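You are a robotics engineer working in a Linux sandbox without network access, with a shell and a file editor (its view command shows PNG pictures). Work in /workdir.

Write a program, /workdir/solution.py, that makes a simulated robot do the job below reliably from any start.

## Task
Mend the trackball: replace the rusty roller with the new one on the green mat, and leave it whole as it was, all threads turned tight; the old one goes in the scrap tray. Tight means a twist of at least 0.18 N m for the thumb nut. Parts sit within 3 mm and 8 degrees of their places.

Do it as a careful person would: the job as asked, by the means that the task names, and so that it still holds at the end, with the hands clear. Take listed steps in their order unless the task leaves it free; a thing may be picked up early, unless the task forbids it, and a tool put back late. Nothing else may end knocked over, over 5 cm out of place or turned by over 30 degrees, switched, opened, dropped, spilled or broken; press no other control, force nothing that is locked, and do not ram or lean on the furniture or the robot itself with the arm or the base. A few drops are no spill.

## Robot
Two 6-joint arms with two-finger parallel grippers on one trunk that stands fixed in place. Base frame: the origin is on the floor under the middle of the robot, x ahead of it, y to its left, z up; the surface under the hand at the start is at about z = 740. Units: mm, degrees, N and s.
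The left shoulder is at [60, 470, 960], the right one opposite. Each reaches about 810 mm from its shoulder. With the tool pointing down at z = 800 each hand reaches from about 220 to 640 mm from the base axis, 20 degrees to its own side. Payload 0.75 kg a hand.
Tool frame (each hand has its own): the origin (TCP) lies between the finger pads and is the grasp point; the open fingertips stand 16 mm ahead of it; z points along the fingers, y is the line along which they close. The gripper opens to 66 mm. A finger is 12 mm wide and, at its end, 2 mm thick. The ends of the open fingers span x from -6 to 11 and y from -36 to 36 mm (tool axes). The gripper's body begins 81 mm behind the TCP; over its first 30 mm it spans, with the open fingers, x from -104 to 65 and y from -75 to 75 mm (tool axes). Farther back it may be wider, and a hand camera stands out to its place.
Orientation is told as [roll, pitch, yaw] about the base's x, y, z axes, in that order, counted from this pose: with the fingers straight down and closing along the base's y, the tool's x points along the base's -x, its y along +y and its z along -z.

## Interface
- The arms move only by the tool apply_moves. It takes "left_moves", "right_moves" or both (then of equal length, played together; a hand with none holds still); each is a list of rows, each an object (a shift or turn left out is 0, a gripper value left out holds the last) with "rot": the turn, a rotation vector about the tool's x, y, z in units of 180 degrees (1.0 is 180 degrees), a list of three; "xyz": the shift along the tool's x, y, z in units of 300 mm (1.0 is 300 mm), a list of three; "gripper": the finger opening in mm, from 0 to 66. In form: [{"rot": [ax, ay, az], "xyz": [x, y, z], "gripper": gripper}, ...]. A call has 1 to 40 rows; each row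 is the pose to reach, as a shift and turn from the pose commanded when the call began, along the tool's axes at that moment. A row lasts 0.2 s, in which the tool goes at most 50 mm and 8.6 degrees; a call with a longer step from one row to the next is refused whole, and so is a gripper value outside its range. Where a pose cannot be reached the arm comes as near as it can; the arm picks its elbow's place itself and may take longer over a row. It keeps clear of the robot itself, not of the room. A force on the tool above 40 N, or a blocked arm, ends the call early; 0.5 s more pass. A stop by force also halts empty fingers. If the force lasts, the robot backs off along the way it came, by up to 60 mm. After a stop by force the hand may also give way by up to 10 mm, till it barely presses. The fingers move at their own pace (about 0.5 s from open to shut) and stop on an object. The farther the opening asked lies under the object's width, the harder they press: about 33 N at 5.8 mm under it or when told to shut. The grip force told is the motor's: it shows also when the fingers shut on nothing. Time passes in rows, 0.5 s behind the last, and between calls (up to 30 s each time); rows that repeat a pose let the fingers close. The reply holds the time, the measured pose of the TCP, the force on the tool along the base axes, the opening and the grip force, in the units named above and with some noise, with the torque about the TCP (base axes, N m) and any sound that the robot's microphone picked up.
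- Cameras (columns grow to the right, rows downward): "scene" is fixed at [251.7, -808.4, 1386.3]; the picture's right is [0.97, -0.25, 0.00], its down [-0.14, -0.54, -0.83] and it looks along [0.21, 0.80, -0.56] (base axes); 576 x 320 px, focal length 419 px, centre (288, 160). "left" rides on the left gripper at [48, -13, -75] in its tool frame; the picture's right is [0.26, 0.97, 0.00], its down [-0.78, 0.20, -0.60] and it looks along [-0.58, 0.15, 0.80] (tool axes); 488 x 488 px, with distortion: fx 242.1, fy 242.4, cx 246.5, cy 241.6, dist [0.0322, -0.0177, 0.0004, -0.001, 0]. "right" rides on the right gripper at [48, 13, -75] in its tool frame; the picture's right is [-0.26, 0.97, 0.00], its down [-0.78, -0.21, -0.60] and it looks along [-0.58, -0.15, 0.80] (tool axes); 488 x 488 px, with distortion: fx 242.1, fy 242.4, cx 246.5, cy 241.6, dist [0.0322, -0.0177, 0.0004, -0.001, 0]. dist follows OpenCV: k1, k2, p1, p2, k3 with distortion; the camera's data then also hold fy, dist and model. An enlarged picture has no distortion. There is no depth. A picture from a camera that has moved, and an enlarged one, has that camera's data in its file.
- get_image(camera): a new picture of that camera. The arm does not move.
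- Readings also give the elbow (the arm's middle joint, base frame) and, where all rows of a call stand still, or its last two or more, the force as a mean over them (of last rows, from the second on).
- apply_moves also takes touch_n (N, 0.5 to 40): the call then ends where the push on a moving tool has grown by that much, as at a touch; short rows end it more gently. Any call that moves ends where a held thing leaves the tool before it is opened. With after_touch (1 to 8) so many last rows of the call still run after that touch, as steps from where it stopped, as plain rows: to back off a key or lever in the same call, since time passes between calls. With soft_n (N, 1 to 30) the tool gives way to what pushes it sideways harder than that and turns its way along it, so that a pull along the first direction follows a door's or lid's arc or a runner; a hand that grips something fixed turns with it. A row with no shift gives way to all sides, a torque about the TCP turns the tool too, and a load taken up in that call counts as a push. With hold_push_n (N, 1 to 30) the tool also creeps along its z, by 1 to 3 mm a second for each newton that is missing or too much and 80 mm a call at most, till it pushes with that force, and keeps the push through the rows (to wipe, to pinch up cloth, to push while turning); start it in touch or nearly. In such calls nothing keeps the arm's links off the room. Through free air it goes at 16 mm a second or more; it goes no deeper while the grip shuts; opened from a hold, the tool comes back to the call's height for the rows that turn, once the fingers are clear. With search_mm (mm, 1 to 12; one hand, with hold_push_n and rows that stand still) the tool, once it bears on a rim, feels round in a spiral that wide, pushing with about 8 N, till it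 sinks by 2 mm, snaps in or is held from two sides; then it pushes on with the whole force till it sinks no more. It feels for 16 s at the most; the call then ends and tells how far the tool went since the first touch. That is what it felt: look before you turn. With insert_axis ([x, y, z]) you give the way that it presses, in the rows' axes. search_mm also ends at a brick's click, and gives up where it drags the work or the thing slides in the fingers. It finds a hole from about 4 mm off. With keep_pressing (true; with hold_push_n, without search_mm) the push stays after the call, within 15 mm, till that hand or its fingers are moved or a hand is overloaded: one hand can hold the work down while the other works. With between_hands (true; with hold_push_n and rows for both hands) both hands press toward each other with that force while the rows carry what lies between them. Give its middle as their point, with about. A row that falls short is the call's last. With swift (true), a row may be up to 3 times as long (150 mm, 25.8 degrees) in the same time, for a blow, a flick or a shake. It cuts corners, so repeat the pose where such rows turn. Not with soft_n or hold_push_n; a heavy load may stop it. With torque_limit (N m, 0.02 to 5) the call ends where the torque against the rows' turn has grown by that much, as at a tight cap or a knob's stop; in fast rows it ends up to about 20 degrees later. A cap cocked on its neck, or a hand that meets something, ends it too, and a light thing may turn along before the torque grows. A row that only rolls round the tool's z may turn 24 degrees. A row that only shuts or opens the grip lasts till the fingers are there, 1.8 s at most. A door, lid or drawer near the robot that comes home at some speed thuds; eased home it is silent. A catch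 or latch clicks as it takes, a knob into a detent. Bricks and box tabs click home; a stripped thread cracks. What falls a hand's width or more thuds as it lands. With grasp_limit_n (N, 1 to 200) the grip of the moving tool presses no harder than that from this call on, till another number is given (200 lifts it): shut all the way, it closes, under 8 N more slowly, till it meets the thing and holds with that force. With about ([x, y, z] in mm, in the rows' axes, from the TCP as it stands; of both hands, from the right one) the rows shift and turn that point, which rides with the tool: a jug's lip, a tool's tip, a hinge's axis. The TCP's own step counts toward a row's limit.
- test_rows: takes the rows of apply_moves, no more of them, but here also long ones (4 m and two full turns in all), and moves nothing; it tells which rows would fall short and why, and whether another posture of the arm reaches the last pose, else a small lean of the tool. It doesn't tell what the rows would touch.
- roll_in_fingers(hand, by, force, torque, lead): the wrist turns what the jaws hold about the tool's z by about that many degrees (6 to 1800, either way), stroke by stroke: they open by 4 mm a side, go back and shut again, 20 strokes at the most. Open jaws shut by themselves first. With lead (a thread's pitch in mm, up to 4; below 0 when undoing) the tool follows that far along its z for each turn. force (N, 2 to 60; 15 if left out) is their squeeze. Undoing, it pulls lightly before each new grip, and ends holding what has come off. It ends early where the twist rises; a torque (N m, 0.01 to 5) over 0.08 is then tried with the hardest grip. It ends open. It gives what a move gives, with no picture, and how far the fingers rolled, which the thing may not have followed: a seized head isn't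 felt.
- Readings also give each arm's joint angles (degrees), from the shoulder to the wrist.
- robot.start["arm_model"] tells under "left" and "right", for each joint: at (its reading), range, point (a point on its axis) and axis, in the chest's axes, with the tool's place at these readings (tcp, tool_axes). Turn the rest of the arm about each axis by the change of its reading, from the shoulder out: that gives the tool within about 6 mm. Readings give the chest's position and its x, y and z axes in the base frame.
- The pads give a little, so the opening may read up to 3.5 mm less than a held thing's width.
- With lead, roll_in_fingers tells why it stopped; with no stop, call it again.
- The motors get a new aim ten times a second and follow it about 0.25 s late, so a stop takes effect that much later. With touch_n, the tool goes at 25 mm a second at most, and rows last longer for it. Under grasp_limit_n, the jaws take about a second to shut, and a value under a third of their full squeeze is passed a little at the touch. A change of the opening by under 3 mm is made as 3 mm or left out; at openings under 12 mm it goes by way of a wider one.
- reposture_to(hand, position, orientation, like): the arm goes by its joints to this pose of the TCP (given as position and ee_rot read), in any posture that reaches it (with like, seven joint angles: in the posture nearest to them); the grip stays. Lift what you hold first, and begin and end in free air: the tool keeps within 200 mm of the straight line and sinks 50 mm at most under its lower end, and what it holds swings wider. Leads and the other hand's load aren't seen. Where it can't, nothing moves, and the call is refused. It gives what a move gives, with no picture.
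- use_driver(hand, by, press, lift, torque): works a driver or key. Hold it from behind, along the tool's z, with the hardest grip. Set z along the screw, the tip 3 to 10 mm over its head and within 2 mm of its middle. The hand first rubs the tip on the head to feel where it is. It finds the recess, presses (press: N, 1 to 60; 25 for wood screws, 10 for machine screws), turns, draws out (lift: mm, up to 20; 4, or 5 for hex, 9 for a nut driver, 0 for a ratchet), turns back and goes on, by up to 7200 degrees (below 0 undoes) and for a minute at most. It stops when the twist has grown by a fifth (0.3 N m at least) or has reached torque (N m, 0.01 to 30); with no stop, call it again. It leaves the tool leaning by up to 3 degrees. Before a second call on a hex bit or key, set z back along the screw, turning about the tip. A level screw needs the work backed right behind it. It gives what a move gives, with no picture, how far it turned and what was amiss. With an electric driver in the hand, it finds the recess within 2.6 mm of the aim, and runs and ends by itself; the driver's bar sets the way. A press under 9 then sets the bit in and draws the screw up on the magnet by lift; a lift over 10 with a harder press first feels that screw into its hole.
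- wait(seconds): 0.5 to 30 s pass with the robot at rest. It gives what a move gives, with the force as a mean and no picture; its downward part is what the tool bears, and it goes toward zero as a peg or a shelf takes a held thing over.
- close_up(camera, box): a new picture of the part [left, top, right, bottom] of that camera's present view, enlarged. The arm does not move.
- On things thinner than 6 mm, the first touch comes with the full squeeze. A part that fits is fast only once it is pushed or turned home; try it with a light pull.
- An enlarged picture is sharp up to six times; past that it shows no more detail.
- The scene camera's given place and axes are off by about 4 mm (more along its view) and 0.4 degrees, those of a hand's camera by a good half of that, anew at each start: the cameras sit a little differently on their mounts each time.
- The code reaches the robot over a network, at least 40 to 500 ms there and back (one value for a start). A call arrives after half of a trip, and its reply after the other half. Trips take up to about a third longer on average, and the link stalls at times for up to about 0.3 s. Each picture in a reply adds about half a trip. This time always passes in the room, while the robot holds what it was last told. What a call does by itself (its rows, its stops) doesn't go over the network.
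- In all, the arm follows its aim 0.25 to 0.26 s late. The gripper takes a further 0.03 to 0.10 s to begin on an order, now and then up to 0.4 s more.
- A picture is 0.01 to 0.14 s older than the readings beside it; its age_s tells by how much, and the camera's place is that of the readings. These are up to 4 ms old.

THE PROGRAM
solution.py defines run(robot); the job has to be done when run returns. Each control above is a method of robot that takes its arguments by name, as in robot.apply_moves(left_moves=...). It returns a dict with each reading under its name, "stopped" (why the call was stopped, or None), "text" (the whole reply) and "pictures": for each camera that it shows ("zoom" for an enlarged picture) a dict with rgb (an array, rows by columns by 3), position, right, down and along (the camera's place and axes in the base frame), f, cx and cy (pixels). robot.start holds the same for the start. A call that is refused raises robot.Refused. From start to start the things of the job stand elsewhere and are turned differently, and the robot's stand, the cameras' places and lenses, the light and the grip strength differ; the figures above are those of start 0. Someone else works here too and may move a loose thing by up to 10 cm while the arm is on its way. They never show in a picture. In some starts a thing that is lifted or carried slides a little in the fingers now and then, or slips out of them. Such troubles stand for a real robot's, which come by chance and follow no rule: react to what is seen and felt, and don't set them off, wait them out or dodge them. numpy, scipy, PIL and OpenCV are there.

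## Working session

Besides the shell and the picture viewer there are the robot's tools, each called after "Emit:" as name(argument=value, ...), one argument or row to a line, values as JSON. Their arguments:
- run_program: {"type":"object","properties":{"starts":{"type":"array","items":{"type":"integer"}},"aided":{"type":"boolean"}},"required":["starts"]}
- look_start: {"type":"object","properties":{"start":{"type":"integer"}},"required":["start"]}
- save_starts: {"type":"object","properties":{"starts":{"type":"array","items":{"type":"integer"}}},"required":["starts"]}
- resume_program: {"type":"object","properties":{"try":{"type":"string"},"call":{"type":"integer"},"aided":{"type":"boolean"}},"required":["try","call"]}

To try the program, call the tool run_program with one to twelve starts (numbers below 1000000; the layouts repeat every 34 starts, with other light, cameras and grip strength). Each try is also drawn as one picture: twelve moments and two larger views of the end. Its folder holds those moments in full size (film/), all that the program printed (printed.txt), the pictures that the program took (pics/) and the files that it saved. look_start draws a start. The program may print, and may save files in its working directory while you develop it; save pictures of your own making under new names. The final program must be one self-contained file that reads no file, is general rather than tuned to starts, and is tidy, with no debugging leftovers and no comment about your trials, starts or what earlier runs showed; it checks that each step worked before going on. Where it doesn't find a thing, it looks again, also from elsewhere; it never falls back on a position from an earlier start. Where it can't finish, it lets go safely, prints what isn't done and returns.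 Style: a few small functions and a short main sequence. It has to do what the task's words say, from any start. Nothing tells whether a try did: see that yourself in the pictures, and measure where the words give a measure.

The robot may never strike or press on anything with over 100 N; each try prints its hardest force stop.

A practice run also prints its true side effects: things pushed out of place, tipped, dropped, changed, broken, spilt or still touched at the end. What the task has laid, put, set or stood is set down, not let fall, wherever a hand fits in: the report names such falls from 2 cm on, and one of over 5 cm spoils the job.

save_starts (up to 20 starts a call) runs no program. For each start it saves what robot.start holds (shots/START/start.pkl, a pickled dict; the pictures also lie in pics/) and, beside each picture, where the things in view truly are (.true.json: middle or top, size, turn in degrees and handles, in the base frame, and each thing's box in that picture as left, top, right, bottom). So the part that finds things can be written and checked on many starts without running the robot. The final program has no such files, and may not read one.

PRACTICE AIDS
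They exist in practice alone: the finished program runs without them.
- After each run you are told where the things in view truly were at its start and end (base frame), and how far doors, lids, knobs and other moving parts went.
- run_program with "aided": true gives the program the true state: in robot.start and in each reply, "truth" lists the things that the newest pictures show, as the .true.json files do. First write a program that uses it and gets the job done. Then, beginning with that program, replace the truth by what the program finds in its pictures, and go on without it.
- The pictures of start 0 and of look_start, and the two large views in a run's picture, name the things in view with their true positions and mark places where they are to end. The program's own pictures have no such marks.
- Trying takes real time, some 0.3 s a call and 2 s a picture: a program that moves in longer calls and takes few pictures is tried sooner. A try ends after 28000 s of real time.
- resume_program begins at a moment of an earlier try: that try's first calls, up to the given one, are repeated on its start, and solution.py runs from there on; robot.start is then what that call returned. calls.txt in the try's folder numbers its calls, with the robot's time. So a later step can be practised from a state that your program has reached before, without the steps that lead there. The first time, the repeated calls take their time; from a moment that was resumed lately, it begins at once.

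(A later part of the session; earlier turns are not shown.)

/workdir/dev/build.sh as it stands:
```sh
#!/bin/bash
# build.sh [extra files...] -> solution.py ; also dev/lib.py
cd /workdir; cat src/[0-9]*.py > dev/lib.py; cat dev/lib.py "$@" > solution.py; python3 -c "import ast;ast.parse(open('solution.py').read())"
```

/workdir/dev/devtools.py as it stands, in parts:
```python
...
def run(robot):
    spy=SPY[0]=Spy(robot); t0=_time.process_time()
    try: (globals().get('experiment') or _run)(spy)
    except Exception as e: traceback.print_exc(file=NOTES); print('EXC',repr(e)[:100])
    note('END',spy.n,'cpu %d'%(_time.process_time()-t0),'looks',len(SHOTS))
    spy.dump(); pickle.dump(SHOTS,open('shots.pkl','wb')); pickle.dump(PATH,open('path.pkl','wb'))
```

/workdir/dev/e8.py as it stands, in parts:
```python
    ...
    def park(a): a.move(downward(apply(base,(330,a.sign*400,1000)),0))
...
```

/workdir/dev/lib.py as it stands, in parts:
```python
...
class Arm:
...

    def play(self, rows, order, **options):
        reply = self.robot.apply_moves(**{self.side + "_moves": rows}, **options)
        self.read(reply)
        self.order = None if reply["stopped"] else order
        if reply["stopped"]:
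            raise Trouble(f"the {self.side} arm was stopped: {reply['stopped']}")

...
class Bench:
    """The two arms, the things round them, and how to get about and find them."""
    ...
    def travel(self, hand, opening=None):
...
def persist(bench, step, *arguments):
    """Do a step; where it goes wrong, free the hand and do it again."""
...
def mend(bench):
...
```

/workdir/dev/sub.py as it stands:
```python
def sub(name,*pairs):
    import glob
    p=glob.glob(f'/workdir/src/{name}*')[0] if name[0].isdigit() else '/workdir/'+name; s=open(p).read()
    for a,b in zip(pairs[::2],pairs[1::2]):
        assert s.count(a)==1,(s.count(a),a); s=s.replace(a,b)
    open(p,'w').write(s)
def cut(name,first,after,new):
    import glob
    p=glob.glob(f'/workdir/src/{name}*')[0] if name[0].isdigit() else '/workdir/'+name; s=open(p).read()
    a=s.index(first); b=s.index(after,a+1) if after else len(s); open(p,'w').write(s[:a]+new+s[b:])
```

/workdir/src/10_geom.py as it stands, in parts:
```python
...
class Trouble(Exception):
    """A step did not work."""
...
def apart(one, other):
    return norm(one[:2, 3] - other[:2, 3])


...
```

```bash
cd /workdir && cat src/60_bench* src/70_handle*
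```

```text
# ---------------------------------------------------------------- the bench

# Hand places (x, y, z, yaw) from which the left arm surveys the bench; the right arm's are their mirror images.
VIEWS = [(-60, 110, 200, -15), (-20, 200, 110, 50), (-40, 180, 90, 110), (0, 60, 130, -90),
         (-60, 40, 110, -140), (-130, 40, 130, -15), (90, 0, 130, -15), (-130, 200, 130, -15)]
BENCH_HALF = (205, 330)
SAFE_HEIGHT = 90


class Bench:
    """The two arms, the things round them, and how to get about and find them."""

    def __init__(self, robot):
        mat = find_mat(robot.start["pictures"])
        if mat is None:
            raise Trouble("the green mat is not in view")
        self.arms = [Arm(robot, side, inv(mat)) for side in ("left", "right")]
        for arm in self.arms:
            arm.model.learn(None, arm.model.sight(Picture(robot.start["pictures"][arm.side]), FINGERS, None))
            arm.look()
        self.arm, self.things, self.held, self.grasp = self.arms[0], [], None, None
        self.cells = grid((0, 0), np.add(MAT_HALF, 4), 4)
        self.vacant = np.zeros(self.cells.shape[:2], bool)

    def add(self, name, kind, at=None):
        self.things.append(Thing(name, kind, at))
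        return self.things[-1]

    def others(self, thing):
        return [other for other in self.things if other not in (thing, self.held) and other.pose is not None]

    def use(self, arm):
        """Make an arm the working one, with the other out of its way."""
        for self.arm in self.arms:
            if self.arm is not arm and apart(self.arm.hand, self.arm.rest) > 50:
                self.travel(self.arm.rest)
        self.arm = arm

    def travel_height(self, start, goal):
        """How high the fingertips must be on a way; a load is carried no higher than it has to be."""
        if not self.held:
            return SAFE_HEIGHT
        way = np.linspace(start[:3, 3], goal[:3, 3], 40) * (1, 1, 0)
        tops = [other.top() for other in self.others(None)
                if other.distances(way + UP * other.pose[2, 3]).min() < self.held.kind.radius + 25]
        return max(tops + [22]) + 12 + self.grasp[2, 3]

    def travel(self, hand, opening=None):
        start = self.arm.hand
        if apart(start, hand) > 6 or norm(gap(hand, start)[3:]) > 6:
            for end in (start, hand):
                rise = self.travel_height(start, hand) - end[2, 3]
                if rise > 3:
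                    self.arm.move(lifted(end, rise))
        self.arm.move(hand, opening=opening)

    def survey(self):
        """Look the bench over with both arms, which calibrates them and shows where the mat is bare."""
        pictures = []
        for arm in self.arms:
            self.use(arm)
            for x, y, z, yaw in VIEWS:
                y = max(y, arm.sign * arm.shoulder[1] - np.sqrt(610 ** 2 - (x - arm.shoulder[0]) ** 2))
                self.travel(downward((x, arm.sign * y, z), arm.sign * yaw), 66)
                pictures.append(arm.look())
                pixels = pictures[-1].pixels(self.cells)
                self.vacant |= green(pictures[-1].colours(pixels)) & pictures[-1].shows(pixels)
        return pictures

    def resting(self, thing, places):
        """The places, raised or lowered onto whatever would bear the thing there."""
        places = places.reshape(-1, 3).copy()
        places[:, 2] = np.where(box_distance(places, MAT_HALF) < 0, 0, -MAT_THICKNESS)
        for other in self.others(thing):
            if other.kind.deck and other.kind.radius > thing.kind.radius:
                over = box_distance(apply(inv(other.pose), places), other.kind.deck[0]) < 0
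                places[over, 2] = np.maximum(places[over, 2], other.pose[2, 3] + other.kind.deck[1])
        return places

    def match(self, picture, thing, places):
        """Match a thing at those of the places that no twin of it takes up."""
        for other in self.others(thing):
            if other.kind is thing.kind:
                places = places[norm(places[:, :2] - other.pose[:2, 3], axis=1) > 14]
        return thing.match(picture, places) if len(places) else (0, None)

    def see(self, picture, thing):
        """Update a thing's pose from a picture; tell whether it is still about where it was."""
        places = grid(thing.pose[:, 3], (24, 24), thing.kind.looks.cell, thing.pose[2, 3]).reshape(-1, 3)
        rating, guess = self.match(picture, thing, places)
        return thing.measure(picture, [guess] * int(rating > thing.kind.looks.least) + [thing.pose])

    def view(self, at, turn=0, height=100):
        """A picture of a place from above, by the arm that gets there more easily."""
        self.use(min(self.arms, key=lambda arm: max(apart(at, pose(arm.shoulder)), 620) + (arm is not self.arm)))
        yaw = heading(at[:3, 3] - self.arm.shoulder) + turn
        self.travel(downward((min(at[0, 3], 130), at[1, 3], at[2, 3] / 2 + height), yaw), 66)
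        return self.arm.look()

    def inspect(self, thing):
        return any(self.see(self.view(thing.pose, turn), thing) for turn in (0, 70))

    def search(self, thing, pictures, level=None):
        """Look closely at the likeliest places that the pictures show for a thing, until it is found."""
        places = self.resting(thing, grid((0, 0), BENCH_HALF, thing.kind.looks.cell))
        if level is not None:
            places[:, 2] = level
        finds, tried = [], []
        for picture in pictures:
            rays = places - picture.camera[:3, 3]
            near = places[norm(rays[:, :2], axis=1) < -1.3 * rays[:, 2]]
            finds.append(self.match(picture, thing, near[picture.shows(picture.pixels(near))]))
        for rating, guess in sorted(finds, key=lambda find: -find[0]):
            if rating > thing.kind.looks.least and all(apart(guess, other) > 10 for other in tried):
                tried.append(guess)
                known, thing.pose = thing.pose, guess
                if self.inspect(thing):
                    return True
                thing.pose = known
        return False

    def find(self, thing, pictures=(), level=None):
        """Find a thing: where it was, else in the given pictures, else by looking all over the bench."""
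        if (thing.pose is not None and self.inspect(thing)) or self.search(thing, pictures, level):
            return
        last = np.eye(4) if thing.pose is None else thing.pose
        spots = [flat(*spot) for spot in grid((0, 0), (130, 240), 120).reshape(-1, 3)]
        for turn, spot in product((0, 80), [last] + sorted(spots, key=lambda spot: apart(spot, last))):
            if self.search(thing, [self.view(spot, turn)], level):
                return
        raise Trouble(f"the {thing.name} is nowhere to be seen")

    def bare_spot(self, thing):
        """A spot on the mat with room for a thing, in easy reach; with an empty hand, a look makes sure of it."""
        for _ in range(6):
            room = 4 * cv2.distanceTransform(self.vacant.astype(np.uint8), cv2.DIST_L2, 5)
            for other in self.others(thing):
                beside = other.distances(self.cells + UP * other.pose[2, 3]).min(0)
                room = np.minimum(room, beside - 0.4 * other.top())
            stretch = np.array([norm((self.cells - arm.shoulder)[..., :2], axis=-1) for arm in self.arms])
            stretch = stretch[0] if thing.kind is COVER else stretch.max(0)
            merit = (np.minimum(room - thing.kind.radius, 25) - 0.1 * np.maximum(stretch - 580, 0)
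                     - 0.03 * norm(self.cells - thing.pose[:3, 3], axis=-1))
            spot = pose(self.cells.reshape(-1, 3)[merit.argmax()])
            if self.held:
                return spot
            picture = self.view(spot)
            pixels = picture.pixels(self.cells)
            taken = picture.shows(pixels) & ~green(picture.colours(pixels))
            taken &= norm(self.cells - spot[:3, 3], axis=-1) < max(thing.kind.radius, 28)
            if taken.sum() < 5:
                return spot
            self.vacant &= ~taken
        raise Trouble(f"there is no room for the {thing.name}")

    def effort(self, arm, hands, thing):
        """How awkward each of these hand poses on a thing is: by lean, by roll and by nearness to other things."""
        stretch, roll = arm.posture(lifted(hands, 25))
        cost = (lean(hands) / 7) ** 2 + (roll / 80) ** 2
        able = (stretch < WRIST_REACH) & (np.abs(roll) < 155)
        cost[~able] = np.inf
        spots = np.vstack([*finger_spots(thing.kind.grip.opening), PALM])
        spots = spots @ hands[able, :3, :3].transpose(0, 2, 1) + hands[able, None, :3, 3]
        gaps = [LEAFLET_FOOT + LEAFLET_SLOPE * spots[..., 2] - spots[..., 0] - 5,
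                np.maximum(box_distance(spots, MAT_HALF), spots[..., 2]) + 3]
        for other in self.others(thing):
            if apart(other.pose, hands[0]) < other.kind.radius + 90:
                gaps += list(other.distances(spots))
        cost[able] += 0.5 * (np.maximum(7 - np.min(gaps, 2), 0) ** 2).sum(0)
        return cost


# ---------------------------------------------------------------- picking up and setting down

# Where a thing belongs: at one of the poses, in the frame of base. It must be lined up before it comes
# within entry mm of its final height, and counts as there within tolerance mm.
Seat = namedtuple("Seat", "base poses entry tolerance")
Plan = namedtuple("Plan", "cost arm grasp seat")


def parking(bench, thing):
    return Seat(Thing("bare spot", None, bench.bare_spot(thing)), turned(np.eye(4), 15), 0, 24)


def plan(bench, thing, seat):
    """The easiest arm, grasp and final pose for taking a thing to a seat, and what a new grip midway would save."""
    grasps = bench.grasp[None] if bench.held else thing.grasps()
    shallow = 0.7 * (grasps[:, 2, 3] - grasps[:, 2, 3].min())
    plans, parts = [], []
    for arm in [bench.arm] if bench.held else bench.arms:
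        taking = shallow if bench.held else shallow + bench.effort(arm, thing.pose @ grasps, thing)
        leaving = np.array([bench.effort(arm, seat.base.pose @ at @ grasps, thing) for at in seat.poses])
        at, grasp = np.unravel_index((taking + leaving).argmin(), leaving.shape)
        plans.append(Plan(taking[grasp] + leaving[at, grasp], arm, grasps[grasp], seat.poses[at]))
        parts.append((taking.min(), leaving.min()))
    best = min(plans, key=lambda plan: plan.cost + (plan.arm is not bench.arm))
    if np.isinf(np.min(parts, 0)).any():
        raise Trouble(f"the {thing.name} or its place is out of reach")
    return best, best.cost - np.min(parts, 0).sum()


def surround(bench, thing, grasp):
    """Put the open fingers round a thing, after a last look at it from just above."""
    arm, expected = bench.arm, thing.pose
    bench.travel(lifted(expected @ grasp, 22 + thing.top() - (expected @ grasp)[2, 3]), thing.kind.grip.opening)
    if not bench.see(arm.look(), thing) or apart(thing.pose, expected) > 8:
        raise Trouble(f"the {thing.name} is not where it was")
    hand = thing.pose @ grasp
    above = lifted(hand, thing.top() - hand[2, 3] + 4)
    arm.move(above)
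    arm.settle(above, 1.5, 4)
    if not arm.settle(hand) and norm(gap(hand, arm.hand)[:3]) > 3:
        raise Trouble(f"the fingers do not get round the {thing.name}")


def take(bench, thing):
    """Shut the fingers on a thing and lift it straight out of its place."""
    arm = bench.arm
    arm.grip(0)
    if abs(arm.width - thing.kind.grip.width) > 3.5:
        raise Trouble(f"the fingers did not close on the {thing.name}")
    bench.held, bench.grasp = thing, inv(thing.pose) @ arm.hand
    arm.settle(lifted(arm.hand, 19), 2, 4)


def check_hold(bench, picture):
    """Measure how the held thing sits in the fingers. A roller mirrors them, so only its collars show."""
    thing, hand = bench.held, bench.arm.hand
    thing.pose = hand @ inv(bench.grasp)
    if thing.kind.looks.solids:
        found = thing.measure(picture, [thing.pose], (3, 3, 0.7, 1, 1, 3))
    else:
        places = apply(thing.pose, grid((0, 0), (6, 0), 0.1)[:, 0])
        rating, at = picture.match(COLLARS, places, [thing.pose[:3, :3]])
        found = rating > 0.3
        if found:
            thing.pose = at
    bench.grasp = inv(thing.pose) @ hand
    return found


def set_down(bench, seat, at):
    """Carry the held thing to a seat and lower it into place."""
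    arm, thing, base = bench.arm, bench.held, seat.base
    hand = base.pose @ at @ bench.grasp
    heights = [seat.entry + 10]
    if base.kind:
        heights.insert(0, bench.travel_height(hand, hand) - hand[2, 3])
    for height in heights:
        bench.travel(lifted(hand, height))
        picture = arm.look(learn=False)
        check_hold(bench, picture)
        if base.kind and base.kind is not RING and thing.kind is not COVER and not bench.see(picture, base):
            raise Trouble(f"the {base.name} is not where it was")
        hand = base.pose @ at @ bench.grasp
    if seat.entry:
        arm.settle(lifted(hand, seat.entry + 3), 0.4, 1.5)
    arm.settle(hand, min(0.4 * seat.tolerance, 2))
    if arm.hand[2, 3] - hand[2, 3] > max(2.5, 0.3 * seat.tolerance):
        raise Trouble(f"the {thing.name} does not go down into its place")


def let_go(bench):
    """Open the fingers and draw them straight up."""
    arm, thing = bench.arm, bench.held
    thing.pose, bench.held = arm.hand @ inv(bench.grasp), None
    arm.grip(thing.kind.grip.opening)
    withdraw(arm)


def withdraw(arm):
    arm.settle(lifted(arm.hand, 16), 2, 4)
    arm.move(lifted(arm.hand, 25))


def seated(bench, thing, seat, at):
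    """Look whether a thing has ended up in its seat."""
    picture = bench.arm.look()
    if seat.base.kind:
        bench.see(picture, seat.base)
    thing.pose = seat.base.pose @ at
    return bench.see(picture, thing) and apart(thing.pose, seat.base.pose @ at) < seat.tolerance


def carry(bench, thing, seat, regrip=True):
    """One attempt at moving a thing to a seat, by way of the mat if another arm or grip suits the seat better."""
    best, saving = plan(bench, thing, seat)
    if regrip and saving > 16:
        carry(bench, thing, parking(bench, thing), False)
        best, saving = plan(bench, thing, seat)
    if np.isinf(best.cost):
        raise Trouble(f"no arm can take the {thing.name} to its place")
    bench.use(best.arm)
    surround(bench, thing, best.grasp)
    take(bench, thing)
    set_down(bench, seat, best.seat)
    let_go(bench)
    if not seated(bench, thing, seat, best.seat):
        raise Trouble(f"the {thing.name} is not in its place")


def bring(bench, thing, seat):
    if seat.base.kind is not RING:
        bench.find(seat.base)
    bench.find(thing)
    if norm(gap(thing.pose, seat.base.pose @ seat.poses[0])[:3]) > seat.tolerance:
        carry(bench, thing, seat)


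def put_aside(bench, thing):
    bench.find(thing)
    if thing.pose[2, 3] > 3:
        carry(bench, thing, parking(bench, thing), False)


def free_hand(bench):
    """After trouble, lay down whatever is still held and draw the hand back."""
    arm, thing = bench.arm, bench.held
    if thing and abs(arm.width - thing.kind.grip.width) < 5:
        arm.settle(lifted(arm.hand, 12), 2, 4)
        seat = parking(bench, thing)
        with suppress(Trouble):
            set_down(bench, seat, plan(bench, thing, seat)[0].seat)
    if thing:
        let_go(bench)
        thing.pose = flat(*bench.resting(thing, thing.pose[:3, 3])[0], heading(thing.pose[:, 0]))
    elif arm.hand[2, 3] < SAFE_HEIGHT:
        arm.grip(min(arm.width + 12, 66))
        withdraw(arm)


def persist(bench, step, *arguments):
    """Do a step; where it goes wrong, free the hand and do it again."""
    for tries_left in range(6, -1, -1):
        try:
            return step(bench, *arguments)
        except Trouble:
            with suppress(Trouble):
                free_hand(bench)
            if not tries_left:
                raise
```

```bash
cd /workdir && cat src/80_nuts* src/90_main* dev/devtools.py dev/sub.py dev/e12.py
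```

```text
# ---------------------------------------------------------------- thumb nuts

TIGHT, WRIST_FRICTION = 0.18, 0.12


def stud_seat(cover, stud):
    """Where a loose nut rests on its stud, at the start of the thread."""
    return Seat(cover, turned(flat(*stud, PLATE + THREAD), 10), 5, 2)


def nut_height(bench, nut, cover, stud):
    """Measure how far above the cover a nut sits on its stud."""
    guesses = np.array([flat(*stud, PLATE + height) for height in (0, THREAD / 2, THREAD)])
    for turn in (0, 60, -60):
        picture = bench.view(cover.pose @ guesses[0], turn, 70)
        if bench.see(picture, cover) and nut.measure(picture, cover.pose @ guesses, (0.3, 0.3, 5, 0.1, 0.1, 0)):
            return nut.pose[2, 3] - cover.pose[2, 3] - PLATE
    raise Trouble("a thumb nut is not on its stud")


def reach_nut(bench, nut):
    """Put the fingers round a nut; give the arm and how far it can roll either way."""
    best = plan(bench, nut, Seat(nut, [np.eye(4)], 0, 0))[0]
    bench.use(best.arm)
    surround(bench, nut, best.grasp)
    return best.arm, min(np.clip(120 - 4 * lean(best.grasp), 60, 110), 165 - abs(best.arm.joints[ROLL]))


def spin(arm, scope, turns):
    """Turn the nut between the open fingers, anticlockwise if turns is positive, and follow it along its thread."""
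    start, count = arm.hand, int(abs(turns) * 180 / scope) + 1
    half = turns * 180 / count
    for stroke in range(1, count + 1):
        arm.roll((-half, 21.5), (2 * half, 36), (-half, None))
        arm.settle(lifted(start, min(turns * stroke / count, THREAD)), 0.9, 1.5)


def wind(arm):
    """One clockwise stroke with the hardest grip, which ends at a firm twist; give the highest twist."""
    arm.roll((40, 0))
    angle = twist = 0
    while angle < 80 and twist < TIGHT + WRIST_FRICTION + 0.08:
        step = 16 if twist < 0.15 else 5
        arm.roll((-step, None))
        angle, twist = angle + max(step, 8), max(twist, arm.twist)
    arm.grip(36)
    return twist - WRIST_FRICTION


def loosen(bench, nut, cover, stud):
    bench.find(cover)
    for _ in range(3):
        height = nut_height(bench, nut, cover, stud)
        if height > THREAD - 1.5:
            return
        arm, scope = reach_nut(bench, nut)
        arm.roll((-20, 0), (50, 36), (-30, None))
        spin(arm, scope, THREAD - height + 2)
        withdraw(arm)
    raise Trouble("a thumb nut does not come loose")


def tighten(bench, nut, cover, stud):
    height = nut_height(bench, nut, cover, stud)
    arm, scope = reach_nut(bench, nut)
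    if height > 2:
        spin(arm, scope, 1 - min(height, THREAD + 0.5))
    hand = arm.hand
    for _ in range(20):
        twist = wind(arm)
        arm.settle(hand, 0.9, 1.5)
        if twist > TIGHT:
            break
    withdraw(arm)
    if twist <= TIGHT or nut_height(bench, nut, cover, stud) > 2.5:
        raise Trouble("a thumb nut is not tight on the cover")


# ---------------------------------------------------------------- the job

def find_trackball(bench, pictures):
    """The cover, turned so that the nuts are on its studs, and with it the case, the ball and the nuts."""
    cover = bench.add("cover", COVER)
    bench.find(cover, pictures, RIM)

    def nuts_seen(at):
        places = apply(at, [(*stud, PLATE) for stud in STUDS])
        return sum(picture.rate(NUT.looks.marks, places, np.eye(3)).sum() for picture in pictures)

    cover.pose = max(turned(cover.pose, 90)[:2], key=nuts_seen)
    case = bench.add("case", CASE, lifted(cover.pose, -RIM))
    ball = bench.add("ball", BALL, lifted(case.pose, 13.8))
    return case, cover, ball, [bench.add("thumb nut", NUT, cover.pose @ flat(*stud, PLATE)) for stud in STUDS]


def find_rusty_slot(bench, case):
    """The pose of the rusty roller in the open case's frame."""
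    slots = turned(np.eye(4), 60) @ SLOT
    for turn in (0, 70, -70):
        picture = bench.view(case.pose, turn)
        bench.see(picture, case)
        ratings = [picture.rate(RUSTY_ROLLER.looks.marks[:3], at[None, :3, 3], at[:3, :3])[0] for at in case.pose @ slots]
        if max(ratings) > 0.4:
            return slots[np.argmax(ratings)]
    raise Trouble("no roller looks rusty")


def swap_roller(bench, case, new, tray):
    slot = persist(bench, find_rusty_slot, case)
    rusty = bench.add("rusty roller", RUSTY_ROLLER, case.pose @ slot)
    for turn in (120, 240):
        bench.add("sound roller", STEEL_ROLLER, case.pose @ flat(0, 0, 0, turn) @ slot)
    persist(bench, bring, rusty, Seat(tray, turned(flat(0, 0, 5), 30), 0, 30))
    persist(bench, bring, new, Seat(case, turned(slot, 180), 8, 2.5))


def mend(bench):
    pictures = persist(bench, Bench.survey)
    case, cover, ball, nuts = find_trackball(bench, pictures)
    ring, tray, new = bench.add("ball ring", RING), bench.add("scrap tray", TRAY), bench.add("new roller", STEEL_ROLLER)
    for thing in (tray, new, ring):
        persist(bench, Bench.find, thing, pictures)
    for nut, stud in zip(nuts, STUDS):
        persist(bench, loosen, nut, cover, stud)
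        persist(bench, put_aside, nut)
    persist(bench, put_aside, cover)
    persist(bench, bring, ball, Seat(ring, turned(flat(0, 0, 4.3), 15), 0, 4))
    swap_roller(bench, case, new, tray)
    persist(bench, bring, ball, Seat(case, turned(flat(0, 0, 13.8), 15), 0, 3))
    persist(bench, bring, cover, Seat(case, [flat(0, 0, RIM)], 14.5, 2))
    for nut, stud in zip(nuts, STUDS):
        persist(bench, bring, nut, stud_seat(cover, stud))
        persist(bench, tighten, nut, cover, stud)


def run(robot):
    try:
        bench = Bench(robot)
        try:
            mend(bench)
        finally:
            bench.use(None)
    except Trouble as trouble:
        print(f"The trackball is not mended: {trouble}.")


import pickle, os, sys, copy, time as _time, traceback
np.set_printoptions(precision=1, suppress=True, linewidth=200)
KINDS={k:v for k,v in list(globals().items()) if isinstance(v,Kind)}
def _freeze(b):
    return dict(arms=[({**a.model.__dict__,'sightings':list(a.model.sightings)},{x:y for x,y in a.__dict__.items() if x not in('robot','model','reply')}) for a in b.arms],
        arm=b.arms.index(b.arm),things=[{**t.__dict__,'kind':[k for k,v in KINDS.items() if v is t.kind][0]} for t in b.things],
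        held=b.things.index(b.held) if b.held else None,rest={k:v for k,v in b.__dict__.items() if k not in('arms','arm','things','held')})
class Spy:
    def __init__(s, robot):
        s.r=robot; s.start=robot.start; s.Refused=robot.Refused; s.log=[]; s.n=0; s.bench=None; s.snaps={}; s.memo={}
    def snap(s):
        if s.bench: s.snaps[s.n]=(_freeze(s.bench),copy.deepcopy(s.memo))
    def __getattr__(s, name):
        def call(**kw):
            s.snap()
            r=getattr(s.r,name)(**kw); s.n+=1; s.log.append((name,kw,r))
            odd=[l for l in r.get('text','').split('\n') if name!='get_image' and not l.startswith(('left','right','chest','time'))]
            if odd: note('   !',s.n,odd)
            return r
        return call
    def dump(s):
        s.snap(); pickle.dump((s.start,[(n,k,{**r,'pictures':0}) for n,k,r in s.log]),open('log.pkl','wb')); pickle.dump(s.snaps,open('snaps.pkl','wb'))
    def truth(s,*words):
        for name,kw,r in s.log[::-1]:
            if r.get('truth'):
                t=r['truth']; t=t if isinstance(t,list) else [e for v in t.values() if isinstance(v,list) for e in v]
                return [(e['name'],e['centre'],e['yaw'],e['tilt']) for e in t if 'tilt' in e and any(w in e['name'] for w in words)]
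    def resume(s,run,call):
        snaps=pickle.load(open(f'/workdir/runs/{run}/snaps.pkl','rb')); z,s.memo=snaps[call]; s.n=call
        s.snaps={k:v for k,v in snaps.items() if k<call}
        b=Bench.__new__(Bench); b.__dict__.update(z['rest']); b.arms=[]; b.things=[]
        for m,d in z['arms']:
            a=Arm.__new__(Arm); a.__dict__.update(d); a.robot=s; a.model=Model.__new__(Model); a.model.__dict__.update(m); b.arms.append(a)
            if a.side+'_position' in s.start: a.read(s.start)
        for d in z['things']:
            t=Thing(d['name'],KINDS[d['kind']]); t.__dict__.update({**d,'kind':t.kind}); b.things.append(t)
        b.arm=b.arms[z['arm']]; b.held=None if z['held'] is None else b.things[z['held']]; s.bench=b
        return b
_bench_init=Bench.__init__
def _spy_init(b,robot): _bench_init(b,robot); robot.bench=b
Bench.__init__=_spy_init
_arm_look=Arm.look
SHOTS=[]; PATH=[]; SPY=[None]
def _spy_look(a,*r,**k):
    t=a.hand; p=_arm_look(a,*r,**k); d=a.robot.log[-1][2]['pictures'][a.side]
    SHOTS.append((a.robot.n,a.side,{a.side:{**d,'rgb':None}},p.camera,a.hand,a.width,a.joints.copy(),a.robot.truth(''))); cv2.imwrite(f'look_{a.robot.n:04d}.png',p.rgb[...,::-1].astype(np.uint8))
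    for n,c,*_ in SHOTS[-1][-1] or []:
        if n=='green mat': a.robot.memo['o']=np.r_[c[:2],746.5]
    j=gap(a.hand,t)[:3]
    if norm(j)>1.2: note('   jump',a.robot.n,j)
    return p
Arm.look=_spy_look
_arm_read=Arm.read
def _spy_read(a,r):
    a.reply=r; _arm_read(a,r); PATH.append((a.robot.n,a.side,a.hand,a.joints,a.width,a.twist,r[a.side+'_wrist_force']))
Arm.read=_spy_read
NOTES=open('notes.txt','w',buffering=1)
def note(*a): print(*a,file=NOTES)
def ps(T): return np.r_[T[:3,3],rotvec(T[:3,:3])]
def eul(T): return np.r_[T[:3,3],Rotation.from_matrix(T[:3,:3]).as_euler('zyx',degrees=True)[::-1]]
_measure=Thing.measure
def _true(t):
    s=SPY[0]; T=[(np.array(c)-s.memo.get('o',0),y,ti) for n,c,y,ti in s.truth(t.name.split()[-1].replace('ball','yellow ball')) or []]
    return 'true %s %s %s'%min(T,key=lambda e:norm(e[0]-t.pose[:3,3])) if T else ''
def _spy_measure(t,picture,*a,**k):
    ok=_measure(t,picture,*a,**k)
    if t is not SPY[0].bench.held: note('  see',SPY[0].n,t.name,eul(t.pose)[[0,1,2,5]] if ok else 'NOT FOUND',_true(t))
    return ok
Thing.measure=_spy_measure
_settle=Arm.settle
def _spy_settle(a,hand,*r,**k):
    n=a.robot.n; ok=_settle(a,hand,*r,**k)
    if a.robot.n-n>7 or not ok: note('  settle',n,'+%d'%(a.robot.n-n),r,ok,gap(a.hand,hand))
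    return ok
Arm.settle=_spy_settle
def _wrap(name):
    f=globals()[name]
    def g(*a,**k):
        if name not in('check_hold','wind','nut_height','plan','let_go','seated'): note(name,SPY[0].n,*[x.name for x in a if isinstance(x,Thing)],SPY[0].bench.arm.side[0])
        try: r=f(*a,**k)
        except Trouble as e:
            if not hasattr(e,'told'): e.told=1; note('TROUBLE',SPY[0].n,e)
            raise
        if name=='plan': note('  ->',r[0].arm.side,'cost %.1f save %.1f'%(r[0].cost,r[1]),eul(r[0].grasp@pose(axes=DOWN)))
        if name in('nut_height','wind'): note('  ',name,SPY[0].n,'%.2f'%r,[(e[1][2],e[2]) for e in SPY[0].truth('nut') or []] if name!='wind' else '')
        if name=='check_hold': b=a[0]; note('  hold',SPY[0].n,r,eul(b.grasp@pose(axes=DOWN)),'at',b.held.pose[:3,3],_true(b.held))
        if name=='take': note('  width',a[0].arm.width,'grasp',eul(a[0].grasp@pose(axes=DOWN)))
        return r
    globals()[name]=g
for _n in 'plan surround take set_down let_go seated bring put_aside loosen spin tighten free_hand nut_height wind check_hold'.split():
    if _n in globals(): _wrap(_n)
def state(a,tag=''):
    r=a.reply; T=a.hand
    note(tag,'#',a.robot.n,'tip',eul(T@pose(axes=DOWN)),'w',a.width,'g',r[a.side+'_grasp_force'],'F',r[a.side+'_wrist_force'],'tw %.2f'%a.twist)
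_run=globals().get('run')
def run(robot):
    spy=SPY[0]=Spy(robot); t0=_time.process_time()
    try: (globals().get('experiment') or _run)(spy)
    except Exception as e: traceback.print_exc(file=NOTES); print('EXC',repr(e)[:100])
    note('END',spy.n,'cpu %d'%(_time.process_time()-t0),'looks',len(SHOTS))
    spy.dump(); pickle.dump(SHOTS,open('shots.pkl','wb')); pickle.dump(PATH,open('path.pkl','wb'))
def sub(name,*pairs):
    import glob
    p=glob.glob(f'/workdir/src/{name}*')[0] if name[0].isdigit() else '/workdir/'+name; s=open(p).read()
    for a,b in zip(pairs[::2],pairs[1::2]):
        assert s.count(a)==1,(s.count(a),a); s=s.replace(a,b)
    open(p,'w').write(s)
def cut(name,first,after,new):
    import glob
    p=glob.glob(f'/workdir/src/{name}*')[0] if name[0].isdigit() else '/workdir/'+name; s=open(p).read()
    a=s.index(first); b=s.index(after,a+1) if after else len(s); open(p,'w').write(s[:a]+new+s[b:])
def experiment(robot):
    bench=robot.resume('020_start9',630)
    cover,case,ball,*nuts,ring,tray,new,rusty=bench.things
    persist(bench,tighten,nuts[0],cover,STUDS[0])
    persist(bench,loosen,nuts[0],cover,STUDS[0])
    persist(bench,put_aside,nuts[0])
    bench.use(None)
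```

```bash
cd /workdir && PYTHONPATH=dev python3 - <<'E'
from sub import *
cut('60','    def use(self, arm):','    def travel_height','''    def park(self, arm):
        self.arm = arm
        if apart(arm.hand, arm.rest) > 50:
            self.travel(arm.rest)

    def use(self, arm):
        """Make an arm the working one, with the other out of its way."""
        self.park(self.arms[arm is self.arms[0]])
        self.arm = arm

''')
cut('90','def run(robot):',None,'''def run(robot):
    try:
        bench = Bench(robot)
        try:
            mend(bench)
        finally:
            persist(bench, Bench.park, bench.arm)
    except Trouble as trouble:
        print(f"The trackball is not mended: {trouble}.")
''')
sub('40','''        reply = self.robot.apply_moves(**{self.side + "_moves": rows}, **options)
''','''        try:
            reply = self.robot.apply_moves(**{self.side + "_moves": rows})
        except self.robot.Refused as refusal:
            raise Trouble(f"a move was refused: {refusal}") from refusal
''','def play(self, rows, order, **options):','def play(self, rows, order):')
E
dev/build.sh dev/devtools.py; ls runs | tail -5; df -h /workdir | tail -1
```

```text
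018_start30
019_start9
020_start9
021_start9
022_start9
/dev/vda        252G  2.8G   79G   4% /
```

Emit:
run_program(
  starts=[0,1,2,3,11,13,23,30],
  aided=true,
)

```text
start 0: the program ran to its end; ended at 1574 s after 946 calls; force stops 0; side effects: none; picture: runs/023_start0/film.png
truly, at the start (base frame, mm): roller middle [582.0, 75.0, 747.0], turned 110.0 degrees; yellow ball middle [445.0, 80.0, 786.0], turned -90.0 degrees; trackball cover middle [445.0, 80.0, 799.0], turned -90.0 degrees; thumb nut middle [397.0, 128.0, 804.0], turned -90.0 degrees; thumb nut middle [493.0, 32.0, 804.0], turned -90.0 degrees; scrap tray top [392.0, -163.0, 751.0], turned 175.0 degrees; trackball case middle [445.0, 80.0, 777.0], turned -90.0 degrees; scrap tray middle [392.0, -163.0, 758.0], turned 175.0 degrees; green mat middle [415.0, 80.0, 751.0], turned -90.0 degrees; pink arcade button middle [505.0, 460.0, 756.0], turned 90.0 degrees; yellow cloth middle [403.0, -347.0, 759.0], its own corners [[445.0, -449.0, 741.0], [428.0, -341.0, 741.0], [294.0, -259.0, 742.0], [481.0, -343.0, 742.0]], 25% lying open; gamepad leaflet middle [719.0, 190.0, 873.0], turned -90.0 degrees; teal arcade button middle [577.0, 460.0, 756.0], turned 90.0 degrees; orange arcade button middle [505.0, 528.0, 756.0], turned 90.0 degrees
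truly, at the end (base frame, mm): yellow ball middle [448.0, 78.0, 786.0], turned -72.0 degrees; trackball cover middle [448.0, 78.0, 799.0], turned -88.0 degrees; thumb nut middle [497.0, 31.0, 804.0], turned 27.0 degrees; rusty roller middle [396.0, -164.0, 758.0], turned 52.0 degrees; scrap tray top [392.0, -163.0, 751.0], turned 175.0 degrees; yellow cloth middle [403.0, -347.0, 759.0], its own corners [[445.0, -449.0, 741.0], [428.0, -341.0, 741.0], [294.0, -259.0, 742.0], [481.0, -343.0, 742.0]], 25% lying open; pocket spray middle [305.0, -557.0, 783.0], turned -90.0 degrees; dusting brush middle [305.0, -620.0, 777.0], turned -90.0 degrees; scrap tray middle [392.0, -163.0, 758.0], turned 175.0 degrees; blue spray cap middle [305.0, -683.0, 753.0], turned 90.0 degrees; yellow arcade button middle [649.0, 460.0, 756.0], turned 90.0 degrees; blue arcade button middle [649.0, 528.0, 756.0], turned 90.0 degrees; swab tube middle [305.0, -746.0, 780.0], turned -90.0 degrees; trackball case middle [448.0, 78.0, 777.0], turned -88.0 degrees; green mat middle [415.0, 80.0, 751.0], turned -90.0 degrees; black tray middle [470.0, -675.0, 754.0], turned -90.0 degrees

start 1: the program ran to its end; ended at 1615 s after 1047 calls; force stops 0; side effects: none; picture: runs/023_start1/film.png
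truly, at the start (base frame, mm): roller middle [287.0, -133.0, 753.0], turned 69.0 degrees; yellow ball middle [395.0, -20.0, 786.0], turned -90.0 degrees; trackball cover middle [395.0, -20.0, 799.0], turned -90.0 degrees; thumb nut middle [347.0, 28.0, 804.0], turned -90.0 degrees; thumb nut middle [443.0, -68.0, 804.0], turned -90.0 degrees; scrap tray top [414.0, -200.0, 751.0], turned -80.0 degrees; scrap tray middle [414.0, -200.0, 758.0], turned -80.0 degrees; trackball case middle [395.0, -20.0, 777.0], turned -90.0 degrees; green mat middle [365.0, -20.0, 751.0], turned -90.0 degrees; yellow cloth middle [353.0, -447.0, 759.0], its own corners [[395.0, -549.0, 741.0], [378.0, -441.0, 741.0], [244.0, -359.0, 742.0], [431.0, -443.0, 742.0]], 25% lying open; gamepad leaflet middle [669.0, 90.0, 873.0], turned -90.0 degrees; trackball leaflet middle [669.0, -345.0, 873.0], turned -90.0 degrees; pink arcade button middle [455.0, 360.0, 756.0], turned 90.0 degrees; teal arcade button middle [527.0, 360.0, 756.0], turned 90.0 degrees; orange arcade button middle [455.0, 428.0, 756.0], turned 90.0 degrees
truly, at the end (base frame, mm): yellow ball middle [389.0, -25.0, 786.0], turned -70.0 degrees; trackball cover middle [389.0, -25.0, 799.0], turned -89.0 degrees; thumb nut middle [340.0, 22.0, 804.0], turned 177.0 degrees; thumb nut middle [438.0, -72.0, 804.0], turned 85.0 degrees; rusty roller middle [412.0, -205.0, 758.0], turned 38.0 degrees; scrap tray top [414.0, -200.0, 751.0], turned -80.0 degrees; yellow cloth middle [353.0, -447.0, 759.0], its own corners [[395.0, -549.0, 741.0], [378.0, -441.0, 741.0], [244.0, -359.0, 742.0], [431.0, -443.0, 742.0]], 25% lying open; orange arcade button middle [455.0, 428.0, 756.0], turned 90.0 degrees; pink arcade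 button middle [455.0, 360.0, 756.0], turned 90.0 degrees; white arcade button middle [527.0, 428.0, 756.0], turned 90.0 degrees; teal arcade button middle [527.0, 360.0, 756.0], turned 90.0 degrees; scrap tray middle [414.0, -200.0, 758.0], turned -80.0 degrees; pocket spray middle [255.0, -657.0, 783.0], turned -90.0 degrees; yellow arcade button middle [599.0, 360.0, 756.0], turned 90.0 degrees; trackball leaflet middle [669.0, -345.0, 873.0], turned -90.0 degrees; arcade stick case middle [540.0, 620.0, 784.0], turned -90.0 degrees

start 2: the program ran to its end; ended at 1510 s after 871 calls; force stops 1, the hardest at 40 N; side effects: none; picture: runs/023_start2/film.png
truly, at the start (base frame, mm): roller middle [276.0, -216.0, 753.0], turned 89.0 degrees; yellow ball middle [395.0, -20.0, 786.0], turned -90.0 degrees; trackball cover middle [395.0, -20.0, 799.0], turned -90.0 degrees; thumb nut middle [347.0, 28.0, 804.0], turned -90.0 degrees; thumb nut middle [443.0, -68.0, 804.0], turned -90.0 degrees; scrap tray top [466.0, -174.0, 751.0], turned 109.0 degrees; scrap tray middle [466.0, -174.0, 758.0], turned 109.0 degrees; trackball case middle [395.0, -20.0, 777.0], turned -90.0 degrees; green mat middle [365.0, -20.0, 751.0], turned -90.0 degrees; yellow cloth middle [353.0, -447.0, 759.0], its own corners [[395.0, -549.0, 741.0], [379.0, -441.0, 741.0], [244.0, -359.0, 742.0], [431.0, -443.0, 742.0]], 25% lying open; trackball leaflet middle [669.0, -345.0, 873.0], turned -90.0 degrees; gamepad leaflet middle [669.0, 90.0, 873.0], turned -90.0 degrees; pink arcade button middle [455.0, 360.0, 756.0], turned 90.0 degrees; teal arcade button middle [527.0, 360.0, 756.0], turned 90.0 degrees
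truly, at the end (base frame, mm): yellow ball middle [394.0, -20.0, 785.0], turned -119.0 degrees; trackball cover middle [395.0, -21.0, 799.0], turned -91.0 degrees; thumb nut middle [348.0, 28.0, 804.0], turned 141.0 degrees; thumb nut middle [442.0, -70.0, 804.0], turned -41.0 degrees; rusty roller middle [467.0, -176.0, 758.0], turned 48.0 degrees; scrap tray top [466.0, -173.0, 751.0], turned 109.0 degrees; yellow cloth middle [353.0, -447.0, 759.0], its own corners [[395.0, -549.0, 741.0], [379.0, -441.0, 741.0], [244.0, -359.0, 742.0], [431.0, -443.0, 742.0]], 25% lying open; pink arcade button middle [455.0, 360.0, 756.0], turned 90.0 degrees; pocket spray middle [255.0, -657.0, 783.0], turned -90.0 degrees; scrap tray middle [466.0, -173.0, 758.0], turned 109.0 degrees; yellow arcade button middle [599.0, 360.0, 756.0], turned 90.0 degrees; trackball leaflet middle [669.0, -345.0, 873.0], turned -90.0 degrees; arcade stick case middle [540.0, 620.0, 784.0], turned -90.0 degrees; dusting brush middle [255.0, -720.0, 777.0], turned -90.0 degrees

start 3: the program ran to its end; ended at 1521 s after 933 calls; force stops 0; side effects: none; picture: runs/023_start3/film.png
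truly, at the start (base frame, mm): roller middle [314.0, 75.0, 746.0], turned -122.0 degrees; yellow ball middle [495.0, 130.0, 786.0], turned -90.0 degrees; trackball cover middle [495.0, 130.0, 799.0], turned -90.0 degrees; thumb nut middle [447.0, 178.0, 804.0], turned -90.0 degrees; thumb nut middle [543.0, 82.0, 804.0], turned -90.0 degrees; scrap tray top [535.0, -35.0, 751.0], turned 34.0 degrees; trackball case middle [495.0, 130.0, 777.0], turned -90.0 degrees; green mat middle [465.0, 130.0, 751.0], turned -90.0 degrees; scrap tray middle [535.0, -35.0, 758.0], turned 34.0 degrees; yellow cloth middle [453.0, -297.0, 759.0], its own corners [[495.0, -399.0, 741.0], [479.0, -291.0, 741.0], [344.0, -209.0, 742.0], [531.0, -293.0, 742.0]], 25% lying open
truly, at the end (base frame, mm): yellow ball middle [494.0, 128.0, 786.0], turned -75.0 degrees; trackball cover middle [495.0, 129.0, 799.0], turned -91.0 degrees; thumb nut middle [447.0, 177.0, 804.0], turned 31.0 degrees; thumb nut middle [542.0, 80.0, 804.0], turned 147.0 degrees; rusty roller middle [535.0, -32.0, 758.0], turned -108.0 degrees; scrap tray top [535.0, -35.0, 751.0], turned 34.0 degrees; pocket spray middle [355.0, -507.0, 783.0], turned -90.0 degrees; yellow cloth middle [453.0, -297.0, 759.0], its own corners [[495.0, -399.0, 741.0], [479.0, -291.0, 741.0], [344.0, -209.0, 742.0], [531.0, -293.0, 742.0]], 25% lying open; dusting brush middle [355.0, -570.0, 777.0], turned -90.0 degrees; blue spray cap middle [355.0, -633.0, 753.0], turned 90.0 degrees; swab tube middle [355.0, -696.0, 780.0], turned -90.0 degrees; green mat middle [465.0, 130.0, 751.0], turned -90.0 degrees; trackball case middle [494.0, 128.0, 777.0], turned -91.0 degrees; black tray middle [520.0, -625.0, 754.0], turned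 -90.0 degrees

start 11: the program ran to its end; ended at 2111 s after 890 calls; force stops 2, the hardest at 57 N; side effects: ball case was pushed out of place; picture: runs/023_start11/film.png
truly, at the start (base frame, mm): roller middle [304.0, -31.0, 753.0], turned 32.0 degrees; yellow ball middle [445.0, -20.0, 786.0], turned -90.0 degrees; trackball cover middle [445.0, -20.0, 799.0], turned -90.0 degrees; thumb nut middle [397.0, 28.0, 804.0], turned -90.0 degrees; thumb nut middle [493.0, -68.0, 804.0], turned -90.0 degrees; scrap tray top [455.0, -181.0, 751.0], turned 139.0 degrees; trackball case middle [445.0, -20.0, 777.0], turned -90.0 degrees; green mat middle [415.0, -20.0, 751.0], turned -90.0 degrees; scrap tray middle [455.0, -181.0, 758.0], turned 139.0 degrees; pink arcade button middle [505.0, 360.0, 756.0], turned 90.0 degrees; yellow cloth middle [403.0, -447.0, 759.0], its own corners [[445.0, -549.0, 741.0], [428.0, -441.0, 741.0], [294.0, -359.0, 742.0], [481.0, -443.0, 742.0]], 25% lying open; gamepad leaflet middle [719.0, 90.0, 873.0], turned -90.0 degrees; teal arcade button middle [577.0, 360.0, 756.0], turned 90.0 degrees
truly, at the end (base frame, mm): roller middle [234.0, 34.0, 747.0], turned 53.0 degrees; yellow ball middle [338.0, -40.0, 785.0], turned -162.0 degrees; trackball cover middle [338.0, -40.0, 799.0], turned -162.0 degrees; thumb nut middle [306.0, 42.0, 754.0], turned 141.0 degrees; thumb nut middle [307.0, -101.0, 809.0], turned 72.0 degrees; scrap tray top [453.0, -185.0, 751.0], turned 143.0 degrees; yellow cloth middle [403.0, -447.0, 759.0], its own corners [[445.0, -549.0, 741.0], [428.0, -441.0, 741.0], [294.0, -359.0, 742.0], [481.0, -443.0, 742.0]], 25% lying open; pink arcade button middle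 [505.0, 360.0, 756.0], turned 90.0 degrees; orange arcade button middle [505.0, 428.0, 756.0], turned 90.0 degrees; pocket spray middle [305.0, -657.0, 783.0], turned -90.0 degrees; teal arcade button middle [577.0, 360.0, 756.0], turned 90.0 degrees; white arcade button middle [577.0, 428.0, 756.0], turned 90.0 degrees; scrap tray middle [453.0, -185.0, 758.0], turned 143.0 degrees; dusting brush middle [305.0, -720.0, 777.0], turned -90.0 degrees; yellow arcade button middle [649.0, 360.0, 756.0], turned 90.0 degrees; blue arcade button middle [649.0, 428.0, 756.0], turned 90.0 degrees
The trackball is not mended: the cover is nowhere to be seen.

start 13: the program ran to its end; ended at 1291 s after 795 calls; force stops 0; side effects: none; picture: runs/023_start13/film.png
truly, at the start (base frame, mm): roller middle [383.0, 273.0, 753.0], turned -2.0 degrees; yellow ball middle [495.0, 180.0, 786.0], turned -90.0 degrees; trackball cover middle [495.0, 180.0, 799.0], turned -90.0 degrees; thumb nut middle [447.0, 228.0, 804.0], turned -90.0 degrees; thumb nut middle [543.0, 132.0, 804.0], turned -90.0 degrees; scrap tray top [552.0, 5.0, 751.0], turned 70.0 degrees; scrap tray middle [552.0, 5.0, 758.0], turned 70.0 degrees; yellow cloth middle [453.0, -247.0, 759.0], its own corners [[495.0, -349.0, 741.0], [478.0, -241.0, 741.0], [344.0, -159.0, 742.0], [531.0, -243.0, 742.0]], 25% lying open; green mat middle [465.0, 180.0, 751.0], turned -90.0 degrees; trackball case middle [495.0, 180.0, 777.0], turned -90.0 degrees; pink arcade button middle [555.0, 560.0, 756.0], turned 90.0 degrees; teal arcade button middle [627.0, 560.0, 756.0], turned 90.0 degrees
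truly, at the end (base frame, mm): roller middle [474.0, 183.0, 769.0], turned 20.0 degrees; yellow ball middle [483.0, 158.0, 786.0], turned -79.0 degrees; trackball cover middle [483.0, 158.0, 799.0], turned -100.0 degrees; thumb nut middle [522.0, 102.0, 804.0], turned -75.0 degrees; rusty roller middle [548.0, 5.0, 758.0], turned -82.0 degrees; scrap tray top [552.0, 5.0, 751.0], turned 70.0 degrees; pocket spray middle [355.0, -457.0, 783.0], turned -90.0 degrees; dusting brush middle [355.0, -520.0, 777.0], turned -90.0 degrees; yellow cloth middle [453.0, -247.0, 759.0], its own corners [[495.0, -349.0, 741.0], [478.0, -241.0, 741.0], [344.0, -159.0, 742.0], [531.0, -243.0, 742.0]], 25% lying open; blue spray cap middle [355.0, -583.0, 753.0], turned 90.0 degrees; swab tube middle [355.0, -646.0, 780.0], turned -90.0 degrees; green mat middle [465.0, 180.0, 751.0], turned -90.0 degrees; trackball case middle [483.0, 158.0, 777.0], turned -100.0 degrees; black tray middle [520.0, -575.0, 754.0], turned -90.0 degrees; red tube cap middle [355.0, -709.0, 750.0], turned 90.0 degrees

start 23: the program ran to its end; ended at 1050 s after 632 calls; force stops 0; side effects: none; picture: runs/023_start23/film.png
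truly, at the start (base frame, mm): roller middle [232.0, 57.0, 747.0], turned 119.0 degrees; yellow ball middle [445.0, 180.0, 786.0], turned -90.0 degrees; trackball cover middle [445.0, 180.0, 799.0], turned -90.0 degrees; thumb nut middle [397.0, 228.0, 804.0], turned -90.0 degrees; thumb nut middle [493.0, 132.0, 804.0], turned -90.0 degrees; scrap tray top [526.0, 30.0, 751.0], turned 90.0 degrees; scrap tray middle [526.0, 30.0, 758.0], turned 90.0 degrees; trackball case middle [445.0, 180.0, 777.0], turned -90.0 degrees; green mat middle [415.0, 180.0, 751.0], turned -90.0 degrees; yellow cloth middle [403.0, -247.0, 759.0], its own corners [[445.0, -349.0, 741.0], [428.0, -241.0, 741.0], [294.0, -159.0, 742.0], [481.0, -243.0, 742.0]], 25% lying open; gamepad leaflet middle [719.0, 290.0, 873.0], turned -90.0 degrees; trackball leaflet middle [749.0, -145.0, 873.0], turned -90.0 degrees; pink arcade button middle [505.0, 560.0, 756.0], turned 90.0 degrees
truly, at the end (base frame, mm): roller middle [232.0, 57.0, 747.0], turned 119.0 degrees; thumb nut middle [315.0, 63.0, 754.0], turned -49.0 degrees; pocket spray middle [305.0, -457.0, 783.0], turned -90.0 degrees; dusting brush middle [305.0, -520.0, 777.0], turned -90.0 degrees; yellow cloth middle [403.0, -247.0, 759.0], its own corners [[445.0, -349.0, 741.0], [428.0, -241.0, 741.0], [294.0, -159.0, 742.0], [481.0, -243.0, 742.0]], 25% lying open; blue spray cap middle [305.0, -583.0, 753.0], turned 90.0 degrees; swab tube middle [305.0, -646.0, 780.0], turned -90.0 degrees; pink arcade button middle [505.0, 560.0, 756.0], turned 90.0 degrees; black tray middle [470.0, -575.0, 754.0], turned -90.0 degrees; trackball case middle [447.0, 179.0, 777.0], turned -90.0 degrees; green mat middle [415.0, 180.0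, 751.0], turned -90.0 degrees; orange arcade button middle [505.0, 628.0, 756.0], turned 90.0 degrees; teal arcade button middle [577.0, 560.0, 756.0], turned 90.0 degrees; red tube cap middle [305.0, -709.0, 750.0], turned 90.0 degrees; white arcade button middle [577.0, 628.0, 756.0], turned 90.0 degrees; gamepad leaflet middle [719.0, 290.0, 873.0], turned -90.0 degrees
The trackball is not mended: the new roller is not where it was.

start 30: the program ran to its end; ended at 1541 s after 852 calls; force stops 0; side effects: none; picture: runs/023_start30/film.png
truly, at the start (base frame, mm): roller middle [444.0, 226.0, 753.0], turned -175.0 degrees; yellow ball middle [495.0, 130.0, 786.0], turned -90.0 degrees; trackball cover middle [495.0, 130.0, 799.0], turned -90.0 degrees; thumb nut middle [447.0, 178.0, 804.0], turned -90.0 degrees; thumb nut middle [543.0, 82.0, 804.0], turned -90.0 degrees; scrap tray top [327.0, 136.0, 751.0], turned -89.0 degrees; scrap tray middle [326.0, 136.0, 758.0], turned -89.0 degrees; pink arcade button middle [555.0, 510.0, 756.0], turned 90.0 degrees; trackball case middle [495.0, 130.0, 777.0], turned -90.0 degrees; green mat middle [465.0, 130.0, 751.0], turned -90.0 degrees; teal arcade button middle [627.0, 510.0, 756.0], turned 90.0 degrees; yellow cloth middle [453.0, -297.0, 759.0], its own corners [[495.0, -399.0, 741.0], [479.0, -291.0, 741.0], [344.0, -209.0, 742.0], [531.0, -293.0, 742.0]], 25% lying open; white arcade button middle [627.0, 578.0, 756.0], turned 90.0 degrees; gamepad leaflet middle [769.0, 240.0, 873.0], turned -90.0 degrees; yellow arcade button middle [699.0, 510.0, 756.0], turned 90.0 degrees
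truly, at the end (base frame, mm): yellow ball middle [496.0, 129.0, 786.0], turned -29.0 degrees; trackball cover middle [496.0, 129.0, 799.0], turned -90.0 degrees; thumb nut middle [448.0, 177.0, 804.0], turned 69.0 degrees; thumb nut middle [544.0, 81.0, 804.0], turned 167.0 degrees; rusty roller middle [293.0, 121.0, 752.0], turned -90.0 degrees; scrap tray top [326.0, 136.0, 750.0], turned -90.0 degrees; pocket spray middle [355.0, -507.0, 783.0], turned -90.0 degrees; dusting brush middle [355.0, -570.0, 777.0], turned -90.0 degrees; yellow cloth middle [453.0, -297.0, 759.0], its own corners [[495.0, -399.0, 741.0], [479.0, -291.0, 741.0], [344.0, -209.0, 742.0], [531.0, -293.0, 742.0]], 25% lying open; blue spray cap middle [355.0, -633.0, 753.0], turned 90.0 degrees; scrap tray middle [325.0, 136.0, 757.0], turned -90.0 degrees; swab tube middle [355.0, -696.0, 780.0], turned -90.0 degrees; green mat middle [465.0, 130.0, 751.0], turned -90.0 degrees; trackball case middle [496.0, 129.0, 777.0], turned -89.0 degrees; black tray middle [520.0, -625.0, 754.0], turned -90.0 degrees; red tube cap middle [355.0, -759.0, 750.0], turned 90.0 degrees
The trackball is not mended: the fingers did not close on the thumb nut.
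```

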